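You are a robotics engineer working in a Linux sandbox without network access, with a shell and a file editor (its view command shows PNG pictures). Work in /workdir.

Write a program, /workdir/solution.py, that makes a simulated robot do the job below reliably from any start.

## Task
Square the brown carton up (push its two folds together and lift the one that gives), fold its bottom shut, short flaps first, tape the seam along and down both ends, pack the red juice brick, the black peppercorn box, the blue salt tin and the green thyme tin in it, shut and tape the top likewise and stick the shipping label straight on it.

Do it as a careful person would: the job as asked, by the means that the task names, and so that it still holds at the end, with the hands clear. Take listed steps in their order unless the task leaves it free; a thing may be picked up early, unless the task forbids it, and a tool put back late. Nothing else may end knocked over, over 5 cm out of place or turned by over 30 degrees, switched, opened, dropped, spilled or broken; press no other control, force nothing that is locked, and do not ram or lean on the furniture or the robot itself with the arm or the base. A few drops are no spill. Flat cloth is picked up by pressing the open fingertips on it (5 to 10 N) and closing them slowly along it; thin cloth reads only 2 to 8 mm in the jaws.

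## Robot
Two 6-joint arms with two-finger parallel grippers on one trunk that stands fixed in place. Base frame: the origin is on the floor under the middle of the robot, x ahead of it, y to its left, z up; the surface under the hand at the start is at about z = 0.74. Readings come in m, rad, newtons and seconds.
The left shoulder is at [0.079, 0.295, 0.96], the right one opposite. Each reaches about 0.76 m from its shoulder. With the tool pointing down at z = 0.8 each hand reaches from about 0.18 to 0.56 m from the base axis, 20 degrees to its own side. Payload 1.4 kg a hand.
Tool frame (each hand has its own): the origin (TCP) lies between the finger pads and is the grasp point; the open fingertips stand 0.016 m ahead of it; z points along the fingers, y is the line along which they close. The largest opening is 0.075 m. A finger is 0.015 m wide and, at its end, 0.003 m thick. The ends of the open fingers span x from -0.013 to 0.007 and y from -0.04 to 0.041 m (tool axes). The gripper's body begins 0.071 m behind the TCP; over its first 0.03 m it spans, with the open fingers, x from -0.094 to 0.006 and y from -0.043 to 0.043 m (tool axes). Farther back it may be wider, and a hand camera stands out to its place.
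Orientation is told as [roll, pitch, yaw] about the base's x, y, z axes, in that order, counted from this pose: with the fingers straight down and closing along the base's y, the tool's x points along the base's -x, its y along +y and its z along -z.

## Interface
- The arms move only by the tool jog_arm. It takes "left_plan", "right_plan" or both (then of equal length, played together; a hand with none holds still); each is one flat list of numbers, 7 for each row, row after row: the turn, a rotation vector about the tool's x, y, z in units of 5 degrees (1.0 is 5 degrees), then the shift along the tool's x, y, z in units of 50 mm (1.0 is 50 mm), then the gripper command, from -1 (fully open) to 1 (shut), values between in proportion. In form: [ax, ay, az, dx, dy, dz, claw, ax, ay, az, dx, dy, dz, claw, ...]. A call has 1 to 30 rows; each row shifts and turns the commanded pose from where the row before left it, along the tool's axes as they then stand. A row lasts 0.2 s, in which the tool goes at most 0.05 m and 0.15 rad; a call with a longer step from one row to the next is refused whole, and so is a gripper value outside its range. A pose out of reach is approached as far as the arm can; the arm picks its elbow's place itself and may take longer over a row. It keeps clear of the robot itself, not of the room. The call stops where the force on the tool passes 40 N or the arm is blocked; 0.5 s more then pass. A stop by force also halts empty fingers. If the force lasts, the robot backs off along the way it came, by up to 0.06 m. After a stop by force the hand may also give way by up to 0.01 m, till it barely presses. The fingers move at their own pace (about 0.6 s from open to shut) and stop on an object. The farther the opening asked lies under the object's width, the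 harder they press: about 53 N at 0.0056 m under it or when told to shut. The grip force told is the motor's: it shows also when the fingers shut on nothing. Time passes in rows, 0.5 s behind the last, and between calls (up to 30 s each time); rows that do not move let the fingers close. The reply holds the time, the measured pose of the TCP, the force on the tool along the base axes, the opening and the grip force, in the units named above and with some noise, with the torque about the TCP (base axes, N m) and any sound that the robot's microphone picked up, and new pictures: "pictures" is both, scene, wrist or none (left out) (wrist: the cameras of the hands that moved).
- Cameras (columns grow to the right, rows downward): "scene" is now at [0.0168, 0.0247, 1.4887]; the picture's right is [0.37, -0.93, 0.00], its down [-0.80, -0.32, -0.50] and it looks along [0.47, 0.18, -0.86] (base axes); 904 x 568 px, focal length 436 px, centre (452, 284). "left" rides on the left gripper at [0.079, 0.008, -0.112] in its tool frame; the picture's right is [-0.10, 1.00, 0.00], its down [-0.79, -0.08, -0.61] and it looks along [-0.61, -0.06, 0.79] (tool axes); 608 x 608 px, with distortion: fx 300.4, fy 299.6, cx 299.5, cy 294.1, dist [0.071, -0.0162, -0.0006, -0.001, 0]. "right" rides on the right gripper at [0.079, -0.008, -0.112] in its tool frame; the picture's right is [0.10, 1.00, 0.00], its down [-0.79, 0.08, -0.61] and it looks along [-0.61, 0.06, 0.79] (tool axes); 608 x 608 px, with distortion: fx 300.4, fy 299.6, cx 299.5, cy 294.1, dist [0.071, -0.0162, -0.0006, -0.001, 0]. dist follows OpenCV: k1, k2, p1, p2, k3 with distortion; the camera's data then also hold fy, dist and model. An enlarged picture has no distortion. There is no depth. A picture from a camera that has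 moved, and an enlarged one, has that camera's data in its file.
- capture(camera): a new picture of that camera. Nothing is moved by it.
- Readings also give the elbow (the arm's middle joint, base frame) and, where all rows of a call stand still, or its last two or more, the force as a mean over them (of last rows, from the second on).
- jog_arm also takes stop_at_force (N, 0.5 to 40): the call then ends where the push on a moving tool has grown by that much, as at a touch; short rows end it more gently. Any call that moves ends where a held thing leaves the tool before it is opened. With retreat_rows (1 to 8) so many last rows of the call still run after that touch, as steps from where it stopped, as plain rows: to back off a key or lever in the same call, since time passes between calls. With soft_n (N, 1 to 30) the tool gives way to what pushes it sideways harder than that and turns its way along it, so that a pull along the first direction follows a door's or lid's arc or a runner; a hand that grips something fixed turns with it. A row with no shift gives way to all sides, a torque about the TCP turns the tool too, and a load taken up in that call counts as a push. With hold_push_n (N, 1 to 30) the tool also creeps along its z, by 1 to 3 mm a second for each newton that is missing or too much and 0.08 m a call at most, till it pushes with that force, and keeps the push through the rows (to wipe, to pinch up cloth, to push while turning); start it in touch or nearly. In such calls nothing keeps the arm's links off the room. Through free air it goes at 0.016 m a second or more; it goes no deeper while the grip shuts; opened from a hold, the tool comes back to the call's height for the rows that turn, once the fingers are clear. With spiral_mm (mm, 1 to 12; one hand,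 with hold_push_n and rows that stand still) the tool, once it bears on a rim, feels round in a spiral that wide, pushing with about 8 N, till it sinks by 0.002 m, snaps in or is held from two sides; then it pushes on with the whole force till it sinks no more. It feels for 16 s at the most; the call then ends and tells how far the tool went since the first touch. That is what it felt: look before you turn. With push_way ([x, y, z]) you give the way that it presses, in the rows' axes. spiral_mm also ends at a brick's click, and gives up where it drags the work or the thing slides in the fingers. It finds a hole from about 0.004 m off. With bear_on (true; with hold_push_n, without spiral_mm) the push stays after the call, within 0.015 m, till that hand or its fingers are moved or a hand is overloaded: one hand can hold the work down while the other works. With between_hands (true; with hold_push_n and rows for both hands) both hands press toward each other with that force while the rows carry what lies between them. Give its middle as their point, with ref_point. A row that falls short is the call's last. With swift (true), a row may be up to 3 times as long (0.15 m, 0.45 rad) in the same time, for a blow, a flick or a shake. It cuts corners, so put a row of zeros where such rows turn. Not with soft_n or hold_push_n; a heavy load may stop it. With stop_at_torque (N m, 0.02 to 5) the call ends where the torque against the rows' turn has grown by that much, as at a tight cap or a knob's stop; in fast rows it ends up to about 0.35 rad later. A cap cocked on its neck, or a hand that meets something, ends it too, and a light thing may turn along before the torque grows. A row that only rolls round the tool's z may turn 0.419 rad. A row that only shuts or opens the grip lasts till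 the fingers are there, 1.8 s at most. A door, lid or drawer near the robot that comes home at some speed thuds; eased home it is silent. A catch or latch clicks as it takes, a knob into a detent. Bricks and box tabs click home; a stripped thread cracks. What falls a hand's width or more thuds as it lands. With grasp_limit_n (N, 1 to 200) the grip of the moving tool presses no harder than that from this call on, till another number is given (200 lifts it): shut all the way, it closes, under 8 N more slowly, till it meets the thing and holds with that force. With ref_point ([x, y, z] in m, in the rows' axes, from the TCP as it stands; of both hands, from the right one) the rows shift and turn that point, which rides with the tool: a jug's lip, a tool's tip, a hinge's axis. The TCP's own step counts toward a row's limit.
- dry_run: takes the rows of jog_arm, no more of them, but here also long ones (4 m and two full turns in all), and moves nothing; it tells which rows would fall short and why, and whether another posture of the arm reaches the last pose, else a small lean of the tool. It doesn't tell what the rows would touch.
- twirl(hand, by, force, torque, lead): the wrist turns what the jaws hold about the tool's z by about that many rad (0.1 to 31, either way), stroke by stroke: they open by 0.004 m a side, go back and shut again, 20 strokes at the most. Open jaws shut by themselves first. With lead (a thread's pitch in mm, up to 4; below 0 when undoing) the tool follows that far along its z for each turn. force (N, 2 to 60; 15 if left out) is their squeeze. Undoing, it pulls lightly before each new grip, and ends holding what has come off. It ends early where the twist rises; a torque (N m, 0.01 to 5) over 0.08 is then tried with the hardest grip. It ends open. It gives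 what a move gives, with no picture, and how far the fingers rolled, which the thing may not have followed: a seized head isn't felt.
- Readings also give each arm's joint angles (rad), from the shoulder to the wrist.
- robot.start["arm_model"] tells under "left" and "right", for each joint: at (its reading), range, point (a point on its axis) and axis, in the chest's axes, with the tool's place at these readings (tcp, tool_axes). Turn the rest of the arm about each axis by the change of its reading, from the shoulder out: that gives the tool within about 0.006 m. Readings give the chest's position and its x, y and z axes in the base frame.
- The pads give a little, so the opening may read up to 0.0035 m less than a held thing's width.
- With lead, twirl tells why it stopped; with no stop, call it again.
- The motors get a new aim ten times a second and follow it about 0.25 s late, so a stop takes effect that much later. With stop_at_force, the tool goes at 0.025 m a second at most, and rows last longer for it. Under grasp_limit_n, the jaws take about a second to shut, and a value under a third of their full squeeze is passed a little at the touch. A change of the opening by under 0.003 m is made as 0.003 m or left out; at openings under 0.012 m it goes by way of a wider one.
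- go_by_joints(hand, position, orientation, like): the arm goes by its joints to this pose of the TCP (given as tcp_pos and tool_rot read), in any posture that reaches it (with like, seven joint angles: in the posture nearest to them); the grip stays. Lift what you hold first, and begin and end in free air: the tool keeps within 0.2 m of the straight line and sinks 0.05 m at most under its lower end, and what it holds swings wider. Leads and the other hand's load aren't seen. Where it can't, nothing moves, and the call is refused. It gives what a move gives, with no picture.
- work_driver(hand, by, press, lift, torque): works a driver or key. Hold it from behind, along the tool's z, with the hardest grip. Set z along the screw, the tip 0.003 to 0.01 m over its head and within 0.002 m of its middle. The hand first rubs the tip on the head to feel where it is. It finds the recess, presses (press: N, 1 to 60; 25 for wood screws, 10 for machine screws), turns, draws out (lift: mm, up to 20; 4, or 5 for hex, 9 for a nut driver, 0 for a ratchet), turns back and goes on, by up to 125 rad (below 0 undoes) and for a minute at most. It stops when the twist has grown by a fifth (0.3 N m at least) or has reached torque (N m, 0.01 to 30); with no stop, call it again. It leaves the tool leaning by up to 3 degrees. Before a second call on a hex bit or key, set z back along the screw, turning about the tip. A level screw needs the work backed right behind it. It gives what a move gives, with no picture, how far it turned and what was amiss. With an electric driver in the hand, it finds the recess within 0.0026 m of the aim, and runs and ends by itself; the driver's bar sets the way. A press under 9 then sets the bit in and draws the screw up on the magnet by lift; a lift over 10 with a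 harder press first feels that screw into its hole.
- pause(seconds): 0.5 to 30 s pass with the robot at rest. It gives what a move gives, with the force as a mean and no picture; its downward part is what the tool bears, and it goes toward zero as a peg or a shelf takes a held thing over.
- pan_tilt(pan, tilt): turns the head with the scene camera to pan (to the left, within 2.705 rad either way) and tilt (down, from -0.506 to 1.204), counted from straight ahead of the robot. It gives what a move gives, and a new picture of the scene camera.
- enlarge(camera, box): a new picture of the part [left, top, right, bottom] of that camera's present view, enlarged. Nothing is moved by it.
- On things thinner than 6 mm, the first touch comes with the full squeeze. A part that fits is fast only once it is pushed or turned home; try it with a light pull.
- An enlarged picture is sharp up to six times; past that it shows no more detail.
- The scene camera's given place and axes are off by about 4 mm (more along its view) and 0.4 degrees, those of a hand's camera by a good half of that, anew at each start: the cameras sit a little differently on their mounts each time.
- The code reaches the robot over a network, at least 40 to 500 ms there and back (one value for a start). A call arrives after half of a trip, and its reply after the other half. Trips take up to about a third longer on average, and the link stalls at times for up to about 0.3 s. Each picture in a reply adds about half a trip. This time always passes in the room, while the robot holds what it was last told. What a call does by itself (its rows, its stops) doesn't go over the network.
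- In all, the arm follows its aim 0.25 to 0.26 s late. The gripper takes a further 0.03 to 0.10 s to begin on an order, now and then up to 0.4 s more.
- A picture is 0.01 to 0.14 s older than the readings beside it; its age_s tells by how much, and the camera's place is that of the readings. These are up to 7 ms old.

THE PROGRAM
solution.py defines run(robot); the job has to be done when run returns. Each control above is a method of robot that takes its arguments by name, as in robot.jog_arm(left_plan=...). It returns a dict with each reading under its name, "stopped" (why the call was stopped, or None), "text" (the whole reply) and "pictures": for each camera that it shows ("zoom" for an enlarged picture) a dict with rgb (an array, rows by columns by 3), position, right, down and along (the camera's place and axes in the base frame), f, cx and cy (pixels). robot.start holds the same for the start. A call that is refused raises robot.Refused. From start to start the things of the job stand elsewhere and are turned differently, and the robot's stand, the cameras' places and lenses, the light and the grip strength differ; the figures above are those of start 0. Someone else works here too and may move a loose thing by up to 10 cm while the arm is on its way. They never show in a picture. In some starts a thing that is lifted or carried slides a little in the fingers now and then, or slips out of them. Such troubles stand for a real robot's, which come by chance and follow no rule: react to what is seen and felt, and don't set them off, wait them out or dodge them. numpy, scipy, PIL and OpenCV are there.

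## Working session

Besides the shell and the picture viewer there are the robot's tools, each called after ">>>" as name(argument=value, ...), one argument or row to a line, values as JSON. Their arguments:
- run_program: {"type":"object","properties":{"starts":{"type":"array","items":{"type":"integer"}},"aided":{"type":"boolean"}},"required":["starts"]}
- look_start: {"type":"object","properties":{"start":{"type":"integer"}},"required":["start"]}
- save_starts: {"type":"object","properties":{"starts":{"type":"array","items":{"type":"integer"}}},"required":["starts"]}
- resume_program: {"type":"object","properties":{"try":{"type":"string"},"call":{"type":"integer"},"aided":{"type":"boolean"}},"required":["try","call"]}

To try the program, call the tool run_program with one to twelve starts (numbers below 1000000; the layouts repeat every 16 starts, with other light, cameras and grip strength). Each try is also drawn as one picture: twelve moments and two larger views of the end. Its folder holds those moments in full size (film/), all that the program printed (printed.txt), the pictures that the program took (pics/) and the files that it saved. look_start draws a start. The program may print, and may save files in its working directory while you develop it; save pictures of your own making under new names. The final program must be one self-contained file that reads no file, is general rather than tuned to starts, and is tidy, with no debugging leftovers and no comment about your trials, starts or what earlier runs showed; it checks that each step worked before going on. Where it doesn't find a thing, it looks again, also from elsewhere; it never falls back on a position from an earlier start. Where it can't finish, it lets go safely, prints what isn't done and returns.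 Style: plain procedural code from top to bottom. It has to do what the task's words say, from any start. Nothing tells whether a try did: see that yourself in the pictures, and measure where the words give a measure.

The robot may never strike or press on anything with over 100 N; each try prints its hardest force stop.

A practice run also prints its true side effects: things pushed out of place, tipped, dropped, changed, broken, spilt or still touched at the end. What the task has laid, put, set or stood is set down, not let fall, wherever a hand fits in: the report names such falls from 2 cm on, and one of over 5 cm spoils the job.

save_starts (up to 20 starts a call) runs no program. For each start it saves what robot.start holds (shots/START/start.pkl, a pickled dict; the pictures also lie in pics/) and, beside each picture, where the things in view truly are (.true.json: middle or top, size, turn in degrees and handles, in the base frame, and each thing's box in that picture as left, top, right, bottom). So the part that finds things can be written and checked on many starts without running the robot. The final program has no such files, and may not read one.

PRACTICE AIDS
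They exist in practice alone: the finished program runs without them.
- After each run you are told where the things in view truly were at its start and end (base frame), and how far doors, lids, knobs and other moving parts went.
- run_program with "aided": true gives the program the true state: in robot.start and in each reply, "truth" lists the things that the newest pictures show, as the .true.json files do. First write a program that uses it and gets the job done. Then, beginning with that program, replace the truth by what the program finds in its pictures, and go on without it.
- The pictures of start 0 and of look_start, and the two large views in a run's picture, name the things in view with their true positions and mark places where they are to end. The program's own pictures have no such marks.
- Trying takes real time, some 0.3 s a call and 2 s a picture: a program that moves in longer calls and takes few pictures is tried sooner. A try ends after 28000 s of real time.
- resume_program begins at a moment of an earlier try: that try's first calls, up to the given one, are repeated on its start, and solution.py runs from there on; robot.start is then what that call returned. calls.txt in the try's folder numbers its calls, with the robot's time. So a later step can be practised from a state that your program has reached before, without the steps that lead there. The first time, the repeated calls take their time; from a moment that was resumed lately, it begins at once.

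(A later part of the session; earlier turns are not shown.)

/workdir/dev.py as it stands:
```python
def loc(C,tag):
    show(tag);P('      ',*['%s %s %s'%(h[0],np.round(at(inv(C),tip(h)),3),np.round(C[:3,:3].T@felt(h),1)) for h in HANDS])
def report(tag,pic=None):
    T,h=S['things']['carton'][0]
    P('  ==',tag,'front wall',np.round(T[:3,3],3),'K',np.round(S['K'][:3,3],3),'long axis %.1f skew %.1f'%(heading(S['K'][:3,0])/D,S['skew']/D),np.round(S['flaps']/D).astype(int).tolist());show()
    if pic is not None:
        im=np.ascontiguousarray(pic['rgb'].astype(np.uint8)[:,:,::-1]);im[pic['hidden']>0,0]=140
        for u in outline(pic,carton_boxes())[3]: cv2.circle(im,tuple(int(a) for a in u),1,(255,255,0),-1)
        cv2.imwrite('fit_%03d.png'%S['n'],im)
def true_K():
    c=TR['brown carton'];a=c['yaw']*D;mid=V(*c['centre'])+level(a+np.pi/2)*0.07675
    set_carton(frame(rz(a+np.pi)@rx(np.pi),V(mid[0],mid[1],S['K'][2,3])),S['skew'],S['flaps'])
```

```bash
cd /workdir && ls && wc -l lib2.py see1.py gun0.py job1.py tape1.py dev.py job1_old.py
```

```text
b.sh
body.py
cal.pkl
dev.py
dv.py
fit_063.png
fit_072.png
fit_105.png
fit_109.png
fit_111.png
fit_113.png
fit_123.png
fit_128.png
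fit_130.png
fit_131.png
fit_134.png
fit_136.png
fit_138.png
fit_150.png
fit_155.png
fit_167.png
fit_168.png
fit_172.png
fit_177.png
fit_182.png
fit_187.png
fit_195.png
fit_196.png
fit_199.png
fit_215.png
fit_285.png
fit_314.png
fit_326.png
fit_334.png
fit_346.png
gun0.py
job1.py
job1_old.py
kin.py
l.sh
last.sh
lib0.py
lib1.py
lib2.py
log.txt
m.sh
marks.pkl
mk.py
mock.py
mont.py
off.py
pics
r.sh
runs
see1.py
shots
solution.py
start0
t1.py
t2.py
t3.py
t4.py
t5.py
t6.py
t7.py
t8.py
t9.py
tab.py
tape1.py
v
x1.py
x10.py
x11.py
x12.py
x13.py
x2.py
x3.py
x4.py
x5.py
x6.py
x7.py
x8.py
x9.py
  334 lib2.py
  147 see1.py
   22 gun0.py
  234 job1.py
   83 tape1.py
   12 dev.py
  118 job1_old.py
  950 total
```

```bash
cd /workdir && cat lib2.py
```

```text
import numpy as np, cv2, itertools, pickle, re
from scipy.spatial.transform import Rotation
np.set_printoptions(suppress=True, precision=4, linewidth=200)
HANDS = ('left', 'right')
OTHER = {'left': 'right', 'right': 'left'}
TABLE = 0.74
D = np.pi / 180
S = {}
class Failed(Exception): pass
def V(*a): return np.array(a, float)
X, Y, Z = np.eye(3)
DOWN = np.diag([-1., 1., -1.])
def norm(v): return np.linalg.norm(v, axis=-1)
def unit(v): return np.asarray(v, float) / norm(v)[..., None]
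def expm(w): return cv2.Rodrigues(np.asarray(w, float))[0]
def logm(R): return Rotation.from_matrix(R).as_rotvec()
def rx(a): return expm(X * a)
def ry(a): return expm(Y * a)
def rz(a): return expm(Z * a)
def wrap(a): return (a + np.pi) % (2 * np.pi) - np.pi
def heading(v): return np.arctan2(v[1], v[0])
def level(a): return V(np.cos(a), np.sin(a), 0)
def axes(z, x):
    z = unit(z); x = unit(np.asarray(x, float) - np.dot(x, z) * z)
    return np.column_stack([x, np.cross(z, x), z])
def frame(R, p):
    T = np.eye(4); T[:3, :3] = R; T[:3, 3] = p
    return T
def inv(T): return frame(T[:3, :3].T, -T[:3, :3].T @ T[:3, 3])
def at(T, *p): return np.asarray(p[0] if len(p) == 1 else p, float) @ T[:3, :3].T + T[:3, 3]
def shifted(T, d): return frame(T[:3, :3], T[:3, 3] + d)
def between(a, b, t): return frame(a[:3, :3] @ expm(logm(a[:3, :3].T @ b[:3, :3]) * t), a[:3, 3] + (b[:3, 3] - a[:3, 3]) * t)
# ---- the arms; a pose is the frame of the fingertips
BASE = {'left': V(0.06, 0.3, 0.96), 'right': V(0.06, -0.3, 0.96)}
UPPER, FORE, FORE_BEND, LINK = 0.264, np.hypot(0.245, 0.06), np.arctan2(0.06, 0.245), 0.074
TCP = V(0, 0, -0.016)
WRIST = V(-0.044, 0, -0.1823)
LOW = V(-2.58, -1.535, 0.035, -1.535, -1.535, -2.059)
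HIGH = V(2.58, 2.059, 3.054, 1.535, 1.535, 2.059)
STIFF = V(80, 80, 80, 10, 10, 10)
SAG = 0.12
S['fix'] = {h: np.zeros(24) for h in HANDS}
def dot(a, b): return np.sum(a * b, -1)
def ideal_joints(hand, T):
    T = np.asarray(T); x, z = T[..., :3, 0], T[..., :3, 2]
    w = T[..., :3, 3] + T[..., :3, :3] @ WRIST - BASE[hand]
    turn = np.arctan2(w[..., 1], w[..., 0])
    out = np.stack([np.cos(turn), np.sin(turn), 0 * turn], -1)
    swing = np.arcsin(np.clip(dot(z, np.cross(Z, out)), -1, 1))
    dip = np.arctan2(-z[..., 2], dot(z, out))
    r, h = dot(w, out) - 0.02 - LINK * np.cos(dip), w[..., 2] + LINK * np.sin(dip)
    d = np.hypot(r, h)
    bend = np.arccos(np.clip((d * d - UPPER ** 2 - FORE ** 2) / (2 * UPPER * FORE), -1, 1))
    shoulder = np.arctan2(r, h) - np.arctan2(FORE * np.sin(bend), UPPER + FORE * np.cos(bend))
    x0 = -np.sin(dip)[..., None] * out - np.cos(dip)[..., None] * Z
    q = np.stack([turn, shoulder, bend + FORE_BEND, wrap(dip + np.pi / 2 - shoulder - bend - FORE_BEND), swing, np.arctan2(dot(np.cross(x0, x), z), dot(x0, x))], -1)
    return q, d
def ideal_links(hand, q):
    q = np.asarray(q, float)[..., None]; c, s = np.cos, np.sin
    out = c(q[..., 0, :]) * X + s(q[..., 0, :]) * Y
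    lean = lambda a: s(a) * out + c(a) * Z
    a = q[..., 1, :] + q[..., 2, :]; b = a + q[..., 3, :]
    shoulder = BASE[hand] + 0.02 * out
    elbow = shoulder + UPPER * lean(q[..., 1, :])
    f = elbow + FORE * lean(a - FORE_BEND); w = f + LINK * lean(b)
    z = lean(b) * c(q[..., 4, :]) + np.cross(Z, out) * s(q[..., 4, :]); x0 = lean(b + np.pi / 2)
    x = x0 * c(q[..., 5, :]) + np.cross(z, x0) * s(q[..., 5, :])
    T = np.zeros(q.shape[:-2] + (4, 4)); T[..., 3, 3] = 1
    T[..., :3, :3] = np.stack([x, np.cross(z, x), z], -1); T[..., :3, 3] = w - T[..., :3, :3] @ WRIST
    balls = [shoulder + (elbow - shoulder) * t for t in (0.5, 0.75, 1)] + [f - t * lean(a) for t in (0.22, 0.16, 0.11, 0.055, 0)] + [w - 0.062 * x0, (w + f) / 2 - 0.03 * x0]
    return T, np.stack(balls, -2)
ARM_RADII = V(0.04, 0.04, 0.048, 0.048, 0.042, 0.038, 0.036, 0.04, 0.042, 0.03)
def nudge(x): return frame(expm(x[:3]), x[3:])
def slack(q, fix):
    """How far the joints truly stand from their readings: a fixed part and the sag under the arm's weight."""
    a = q[..., 1] + q[..., 2]; b = a + q[..., 3]
    wrist = 1.1 * np.sin(b); elbow = wrist + 4.4 * np.sin(a - FORE_BEND)
    load = np.stack([0 * a, elbow + 7.8 * np.sin(q[..., 1]), elbow, wrist, 0.43 * np.cos(b) * np.sin(q[..., 4]), 0 * a], -1)
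    return fix[:6] + (SAG + fix[6:12]) * load / STIFF
def seat(hand, fix): return shifted(nudge(fix[12:18]), BASE[hand] - expm(fix[12:15]) @ BASE[hand])
def links(hand, q, fix=None):
    """True poses for joint readings, and the middles of the balls that cover the arm."""
    fix = S['fix'][hand] if fix is None else fix; q = np.asarray(q, float)
    T, arm = ideal_links(hand, q + slack(q, fix)); B = seat(hand, fix)
    return B @ T, at(B, arm)
def fk(hand, q): return links(hand, q)[0]
def ik(hand, T):
    """Joint readings for true poses, and how far (rad) they keep from the arm's limits."""
    q, d = ideal_joints(hand, inv(seat(hand, S['fix'][hand])) @ np.asarray(T)); q = q - slack(q - slack(q, S['fix'][hand]), S['fix'][hand])
    return q, np.minimum(np.minimum(q - LOW, HIGH - q).min(-1), (UPPER + FORE - d) * 10)
FINGER = np.array([(0.002, 0.001, -0.003, 0.003), (-0.008, 0.001, -0.003, 0.003), (0.001, 0.002, -0.016, 0.004), (-0.014, 0.002, -0.016, 0.004), (0, 0.003, -0.031, 0.005), (-0.022, 0.003, -0.031, 0.005),
                   (-0.002, 0.007, -0.051, 0.008), (-0.02, 0.007, -0.051, 0.008), (-0.038, 0.007, -0.051, 0.008), (-0.006, 0.014, -0.076, 0.014), (-0.04, 0.014, -0.076, 0.014), (-0.078, 0.012, -0.079, 0.013)])
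PALM = np.array([(-0.044, 0, -0.182, 0.033), (-0.044, 0, -0.146, 0.031), (0.085, 0, -0.138, 0.02), (0.055, 0, -0.143, 0.013), (0.033, 0, -0.145, 0.012), (0.01, 0, -0.147, 0.012)]
                + [(x, y, -0.103, 0.017) for x in (-0.078, -0.044, -0.01) for y in (-0.028, 0, 0.028)])
def hand_balls(width, held=None):
    one = FINGER + V(0, width / 2, 0, 0)
    return np.vstack([np.stack([one, one * V(1, -1, 1, 1)], 1).reshape(-1, 4), PALM] + ([] if held is None else [held]))
def balls(hand, q, width=None):
    T, arm = links(hand, q)
    b = hand_balls(S['width'][hand] if width is None else width, S['held'][hand])
    return np.concatenate([b[:, :3] @ np.swapaxes(T[..., :3, :3], -1, -2) + T[..., None, :3, 3], arm], -2), np.r_[b[:, 3], ARM_RADII]
def box(T, *size): return T, V(*size) / 2
def box_gap(b, P):
    d = np.abs((P - b[0][..., None, :3, 3]) @ b[0][..., :3, :3]) - b[1]
    return norm(np.maximum(d, 0)) + np.minimum(d.max(-1), 0)
def gap(hand, q, width=None, touch=(), skip=(), tips=16, other=None, carton=None):
    """The least room (m) round the arm. The fingertips may touch the things in touch; those in skip don't count."""
    P, r = balls(hand, q, width); least = np.full(P.shape[:-2], 1.0)
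    for name, boxes in {**S['things'], **({'carton': carton} if carton else {})}.items():
        if name in skip: continue
        k = tips if name in touch else 0
        for b in boxes: least = np.minimum(least, (box_gap(b, P[..., k:, :]) - r[k:]).min(-1))
    if 'arm' not in skip:
        O, o = balls(OTHER[hand], np.reshape([joints(OTHER[hand]), S['aim'][OTHER[hand]]] if other is None else other, (-1, 6))); O, o = O.reshape(-1, 3), np.tile(o, len(O))
        d2 = dot(P, P)[..., None] + dot(O, O) - 2 * P @ O.T
        least = np.minimum(least, (np.sqrt(np.maximum(d2, 0)) - r[:, None] - o).min((-1, -2)) - 0.005)
    n = len(r) - len(ARM_RADII)
    own = norm(P[..., :n, None, :] - np.concatenate([P[..., n:n + 3, :], np.broadcast_to(BASE[hand], P[..., :1, :].shape)], -2)[..., None, :, :]) - r[:n, None] - 0.05
    return np.minimum(least, own.min((-1, -2)))
def jacobian(hand, q, point=V(0, 0, 0)):
    T = fk(hand, q + 1e-4 * np.vstack([np.zeros(6), np.eye(6)]))
    p = T[:, :3, 3] + T[:, :3, :3] @ point
    return np.hstack([p[1:] - p[0], logm(T[1:, :3, :3] @ T[0, :3, :3].T)]).T / 1e-4
def give(hand, q, force, point=V(0, 0, 0)):
    """How far the soft joints yield while the hand pushes with this force."""
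    return jacobian(hand, q, point)[:3].T @ force / STIFF
def droop(hand, Q):
    """How far the joints yield under what the hand holds."""
    return np.array([give(hand, q, *S['load'][hand]) if S['load'][hand] else 0 * q for q in Q])
def felt(hand, point=V(0, 0, 0)):
    q = joints(hand)
    return np.linalg.lstsq(jacobian(hand, q, point)[:3].T / STIFF[:, None], S['aim'][hand] - q, rcond=None)[0]
# ---- calls
LOG = []
def P(*a):
    if not LOG: LOG.append(open('log.txt', 'w'))
    print(*a, file=LOG[0], flush=True)
def reading(hand):
    r = S['last']; R = Rotation.from_euler('xyz', r[hand + '_tool_rot']).as_matrix() @ DOWN
    return frame(R, r[hand + '_tcp_pos'] - R @ TCP)
def pose(hand): return fk(hand, joints(hand))
def tip(hand): return pose(hand)[:3, 3]
def joints(hand): return ideal_joints(hand, reading(hand))[0]
def opening(hand): return S['last'][hand + '_opening']
def begin(robot):
    S.update(robot=robot, last=robot.start, n=0, heard='', adrift=set(), held={h: None for h in HANDS}, load={h: None for h in HANDS}, rng=np.random.default_rng(0))
    S['aim'], S['sent'] = [{h: joints(h) for h in HANDS} for _ in range(2)]
    S['width'] = {h: min(opening(h), 0.075) for h in HANDS}
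    S['things'] = {'table': [box(frame(np.eye(3), (0.5, 0, TABLE - 0.1)), 3, 3, 0.2)], 'plate': [box(frame(np.eye(3), (0, 0, 0.87)), 0.314, 0.82, 0.05)],
                   'mast': [box(frame(np.eye(3), (-0.04, 0, 1.25)), 0.08, 0.08, 0.7)]}
def call(name, **kw):
    r = getattr(S['robot'], name)(**kw); S['n'] += 1
    if 'left_tcp_pos' in r: S['last'] = r
    S['heard'] += ' '.join(re.findall('heard:(.*)', r['text']))
    truth()
    return r
def note(hand, sent): S['sent'][hand] = sent; S['aim'][hand] = sent - droop(hand, [sent - droop(hand, [sent])[0]])[0]
def play(ways, speed=0.24, widths=None, rest=0, **kw):
    """Send the arms' aims through lists of joint angles of equal length."""
    S['width'].update(widths or {})
    ways = {h: np.vstack([S['sent'][h], np.clip(w + droop(h, w), LOW + V(0, 0, 0.4, 0, 0, 0) + 0.02, HIGH - 0.02)]) for h, w in ways.items()}
    n = len(next(iter(ways.values()))); fine = np.linspace(0, n - 1, 8 * n - 7)
    along = lambda w, t: np.stack([np.interp(t, np.arange(n), c) for c in w.T], -1)
    cost = np.full(len(fine) - 1, 1e-6)
    for h, w in ways.items():
        Q = along(w, fine); T = fk(h, Q)
        turn = norm(logm(np.swapaxes(T[:-1, :3, :3], 1, 2) @ T[1:, :3, :3]))
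        cost = np.max([cost, norm(np.diff(T[:, :3, 3] + T[:, :3, :3] @ TCP, axis=0)) / 0.2 / speed, turn / min(0.14, speed * 1.2), np.abs(np.diff(Q, axis=0)).max(1) / 0.2], 0)
    total = np.r_[0, np.cumsum(cost)]
    times = np.r_[np.interp(np.linspace(0, total[-1], int(np.ceil(total[-1] * 1.03)) + 1), total, fine), [n - 1] * rest]
    ways = {h: along(w, times) for h, w in ways.items()}
    for i in range(0, len(times) - 1, 30):
        plans = {}
        for h, w in ways.items():
            T = ideal_links(h, w[i:i + 31])[0] @ frame(np.eye(3), TCP); step = np.linalg.inv(T[:-1]) @ T[1:]
            claw = np.full(len(step), np.clip(1 - S['width'][h] / 0.0375, -1, 1))
            plans[h + '_plan'] = np.column_stack([logm(step[:, :3, :3]) / (5 * D), step[:, :3, 3] / 0.05, claw]).ravel().tolist()
        r = call('jog_arm', **plans, **kw)
        for h, w in ways.items(): note(h, w[i:i + 31][-1])
        extra = [l for l in r['text'].split('\n') if not l.startswith(('t:', 'left_', 'right_', 'chest', 'head', 'stops so far', 'left joints', 'right joints'))]
        P('#%d t=%.1f' % (S['n'], r['t']), ' | '.join('%s p=%s F=%s o=%.4f' % (h[0], tip(h), np.round(felt(h), 1), opening(h)) for h in ways), *extra)
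        if r['stopped'] or 'out of reach' in r['text']:
            P('!!', r['stopped'])
            bearing = {h: [S['aim'][h]] for h in HANDS if h not in ways and norm(felt(h)) > 3}
            for h in HANDS if r['stopped'] else ways: note(h, joints(h)); S['adrift'].add(h)
            P('   ft', *[S['last'][h + '_ft_force'] for h in HANDS])  # dev
            if 'left the tool' in r['text'] and all(S['held'][h] is None for h in ways):
                row = min(i + int(re.search(r'row (\d+)', r['stopped'])[1]), len(times) - 1)
                if bearing: play(bearing)
                return play({h: w[row:] for h, w in ways.items()}, speed, **kw)
            raise Failed(r['stopped'] or 'out of reach')
    return r
def line(hand, poses, start=None, step=0.012):
    """Joint angles along straight lines through the poses."""
    way, a = [], fk(hand, S['aim'][hand]) if start is None else start
    for b in poses:
        n = int(max(norm(b[:3, 3] - a[:3, 3]) / step, norm(logm(a[:3, :3].T @ b[:3, :3])) / 0.08)) + 1
        way += [between(a, b, (k + 1) / n) for k in range(n)]; a = b
    q, m = ik(hand, way)
    if m.min() < 0: P('UNREACHABLE', hand, q[m.argmin()], m.min())
    return q
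def go(hand, *poses, speed=0.1, width=None, **kw):
    return play({hand: line(hand, poses)}, speed, None if width is None else {hand: width}, **kw)
def jaws(hand, width, **kw): return play({hand: [S['aim'][hand]]}, widths={hand: width}, **kw)
def bear(hand, T, force=0 * Z, point=0 * Z):
    """The aims with which the hand stands at these poses while it pushes with these forces."""
    q = ik(hand, np.reshape(T, (-1, 4, 4)))[0]
    return [a + give(hand, a, f, point) for a, f in zip(q, np.broadcast_to(force, (len(q), 3)))]
def push(hand, T, force, speed=0.06, point=0 * Z, **kw): return play({hand: bear(hand, T, force, point)}, speed, **kw)
def servo(hand, T, times=2, speed=0.06, limit=15):
    """Go to a pose, making up for what the joints lag, with no more than this force."""
    goal = ik(hand, T)[0]; off = S['aim'][hand] - joints(hand)
    for i in range(times):
        if i: off = S['aim'][hand] - goal + 0.9 * (goal - joints(hand))
        force = norm(np.linalg.lstsq(jacobian(hand, goal)[:3].T / STIFF[:, None], off, rcond=None)[0])
        play({hand: [goal + off * min(1, limit / (force + 1e-9))]}, speed)
def route(hand, a, b, room=0.025, **kw):
    """A free way through joint space from a to b; near its ends it may be as tight as they are."""
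    ends = gap(hand, np.array([a, b]), **kw); rng = S['rng']
    def free(u, v):
        Q = np.linspace(u, v, int(np.abs(u - v).max() / 0.04) + 2)
        need = np.minimum(room, np.minimum(ends[0] - 0.002 + 0.05 * norm(Q - a), ends[1] - 0.002 + 0.05 * norm(Q - b)))
        return (gap(hand, Q, **kw) >= need).all()
    if free(a, b): return [b]
    trees = [[(a, None)], [(b, None)]]
    def trace(node): return [] if node is None else trace(node[1]) + [node[0]]
    for k in range(3000):
        one, two = trees[k % 2], trees[1 - k % 2]
        goal = np.clip(a + (b - a) * rng.random() + rng.normal(size=6) * rng.choice([0.2, 0.5, 1.0]) + V(0, -0.2, 0, 0, 0, 0), LOW + V(0.1, 0.8, 0.7, 0.1, 0.3, 0.1), HIGH - V(0.1, 0.1, 0.3, 0.1, 0.3, 0.1))
        near = min(one, key=lambda n: norm(n[0] - goal)); q = near[0] + (goal - near[0]) * min(1, 0.5 / norm(goal - near[0]))
        if not free(near[0], q): continue
        one.append((q, near)); meet = min(two, key=lambda n: norm(n[0] - q))
        if free(q, meet[0]):
            way = trace(one[-1]) + trace(meet)[::-1]; way = way[::-1] if k % 2 else way
            for _ in range(30):
                way = [p for u, v in zip(way, way[1:]) for p in ([u, (u + v) / 2] if len(way) < 6 else [u])] + [b]
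                i, j = sorted(rng.choice(len(way), 2, replace=False))
                if j > i + 1 and free(way[i], way[j]): way = way[:i + 1] + way[j:]
            return way[1:]
    raise Failed('no free way for the %s hand' % hand)
def travel(hand, goal, width=None, speed=0.24, **kw):
    q = ik(hand, goal)[0] if np.ndim(goal) == 2 else goal
    wide = max(S['width'][hand], width or 0) if width is None or norm(q - S['aim'][hand]) < 0.8 else width
    play({hand: route(hand, S['aim'][hand], q, width=wide, **kw)}, speed, None if width is None else {hand: width})
    if hand in S['adrift']:
        T = ideal_links(hand, S['sent'][hand])[0]; S['adrift'].remove(hand)
        r = call('go_by_joints', hand=hand, position=at(T, TCP).tolist(), orientation=Rotation.from_matrix(T[:3, :3] @ DOWN).as_euler('xyz').tolist())
        P('sync', hand, np.round(felt(hand), 1), r['t'], r['text'][:150])  # dev
def ways(make, *ranges):
    """The lists of poses that make gives for all settings, and a small price for those that come later in their ranges."""
    index = list(itertools.product(*[range(len(r)) for r in ranges]))
    WHICH.append([[r[i] for r, i in zip(ranges, k)] for k in index])  # dev
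    return np.array([make(*[r[i] for r, i in zip(ranges, k)]) for k in index]), np.sum(index, 1) * 3e-4, WHICH[-1]
def pick(hand, T, options, enough=0.02, **kw):
    """The best of these ways, laid into the frame T, and its room and reach as a share of enough."""
    poses = T @ options[0]; q, m = ik(hand, poses)
    score = np.minimum(m.min(1) * 0.1, (1.5 - np.abs(np.diff(q, axis=1)).max((1, 2), initial=0)) * 0.1); ok = score > 0
    if ok.any(): score[ok] = np.minimum(score[ok], gap(hand, q[ok], **kw).min(1))
    score = np.minimum(score, enough) - ~ok; k = (score - options[1]).argmax()
    if not S.get('quiet'): P('  chose', hand, options[2][k], round(score[k], 4), why(hand, poses[k], enough, **kw))  # dev
    return poses[k], score[k] / enough
def tool(lean, toward, camera, *p):
    """A pose with the fingers tilted from straight down toward a heading, and the camera so far round from that heading, in degrees."""
    return frame(aim_axes(lean * D, toward * D, (toward + camera) * D), p[0] if len(p) == 1 else p)
def place(x, y, turn): return frame(rz(turn), V(x, y, TABLE))
GRID = np.array(list(itertools.product(np.linspace(-1, 1, 7), np.linspace(-1, 1, 5), [0])))
def clearance(boxes, skip=()):
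    """The least room between these boards and the other things."""
    P = np.vstack([at(T, GRID * half) for T, half in boxes])
    return min(box_gap(b, P).min() for name, others in S['things'].items() if name not in ('table', 'carton', *skip) for b in others)
def inside(P):
    """How far these points keep from the table's edges."""
    return (S['top'][1][:2] - np.abs(at(inv(S['top'][0]), P)[..., :2])).min()
def search(rate, choices, prices):
    """The choice with the best rating less its price; a rating is 1 at most."""
    best = -np.inf, None; S['quiet'] = True
    for k in np.argsort(prices):
        if 1 - prices[k] <= best[0]: break
        worst = 1
        for r in rate(choices[k]):
            worst = min(worst, r)
            if worst - prices[k] <= best[0]: break
        else: best = worst - prices[k], choices[k], worst
    S['quiet'] = False; P('  search', np.round(best[2], 2), 'price %.2f' % (best[2] - best[0]))
    return best[1:]
def aim_axes(lean, toward, camera):
    """Fingers tilted by lean from straight down toward a heading, with the camera on the side of another heading."""
    return expm(level(toward - np.pi / 2) * lean) @ rz(camera + np.pi) @ DOWN
PARK = V(0, -0.35, 1.5, 1.25, 0, 0)
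def project(pic, Pt):
    Pt = np.asarray(Pt, float) - pic['position']
    z = Pt @ pic['along']; x = Pt @ pic['right'] / z; y = Pt @ pic['down'] / z
    if 'dist' in pic:
        k1, k2, p1, p2, k3 = pic['dist']; r2 = x * x + y * y; g = 1 + k1 * r2 + k2 * r2 * r2
        x, y = x * g + 2 * p1 * x * y + p2 * (r2 + 2 * x * x), y * g + p1 * (r2 + 2 * y * y) + 2 * p2 * x * y
    return np.stack([pic['cx'] + pic['f'] * x, pic['cy'] + pic.get('fy', pic['f']) * y], -1)
# ---- practice only
WHICH = []
def why(hand, poses, enough, skip=(), force=None, **kw):
    q, m = ik(hand, np.array(poses)); names = list(S['things']) + ['arm']; out = {'reach': (round(m.min(), 2), int(m.argmin()), np.round(q[m.argmin()], 1).tolist())} if m.min() < enough * 10 else {}
    for n in names + ['self']:
        g = gap(hand, q, skip=[k for k in names if k != n or k in skip], **kw)
        if g.min() < enough: out[n] = (round(g.min(), 3), int(g.argmin()))
    return str(out).replace('np.float64', '')
TR = {}
def truth():
    T = {t['name'].replace('brown carton ', ''): t for t in S['last'].get('truth', [])}; TR.update(T)
    return T
def show(tag=''):
    T = truth(); c = T.get('brown carton')
    P('   T', tag, (c['centre'], c['yaw'], c['tilt']) if c else None, ' '.join('%s:%.0f' % (''.join(w[0] for w in n.split()), t['now']) for n, t in sorted(T.items()) if abs(t.get('now', 0)) > 2 and n not in ('back wall',)))
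def snap(tag=''):
    r = call('capture', camera='scene'); show(tag); return r
def zoom(camera, point, half=100):
    r = call('capture', camera=camera); u = project(r['pictures'][camera], point); h, w = r['pictures'][camera]['rgb'].shape[:2]
    u = np.clip(u, half, (w - half, h - half))
    return call('enlarge', camera=camera, box=[int(u[0] - half), int(u[1] - half), int(u[0] + half), int(u[1] + half)])
def true_frame(name): return frame(rz(TR[name]['yaw'] * D), TR[name]['centre'])
def true_things():
    truth()
    for n, t in TR.items():
        if 'size' in t and 'centre' in t and n not in ('brown carton', 'shipping label'): S['things'][n] = [box(true_frame(n), *t['size'])]
    if 'red tape gun' in TR:
        G = true_frame('red tape gun')
        S['things']['red tape gun'] = [box(G @ frame(np.eye(3), c), *s) for c, s in (((0.0345, 0.0075, 0), (0.11, 0.11, 0.058)), ((0.12, -0.03, 0), (0.07, 0.065, 0.058)), ((-0.09, -0.017, 0), (0.13, 0.024, 0.034)))]
MARKS = {}
def mark(name):
    MARKS[name] = pickle.dumps(({k: v for k, v in S.items() if k not in ('robot', 'last')}, TR)); P('MARK', name, S['n'])
    pickle.dump(MARKS, open('marks.pkl', 'wb'))
def restore():
    import base64, zlib
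    if 'STATE' not in globals(): return None
    s, t = pickle.loads(zlib.decompress(base64.b64decode(STATE[1]))); S.update(s); TR.update(t); S['sent'] = s.get('sent', dict(s['aim']))
    return STATE[0]
```

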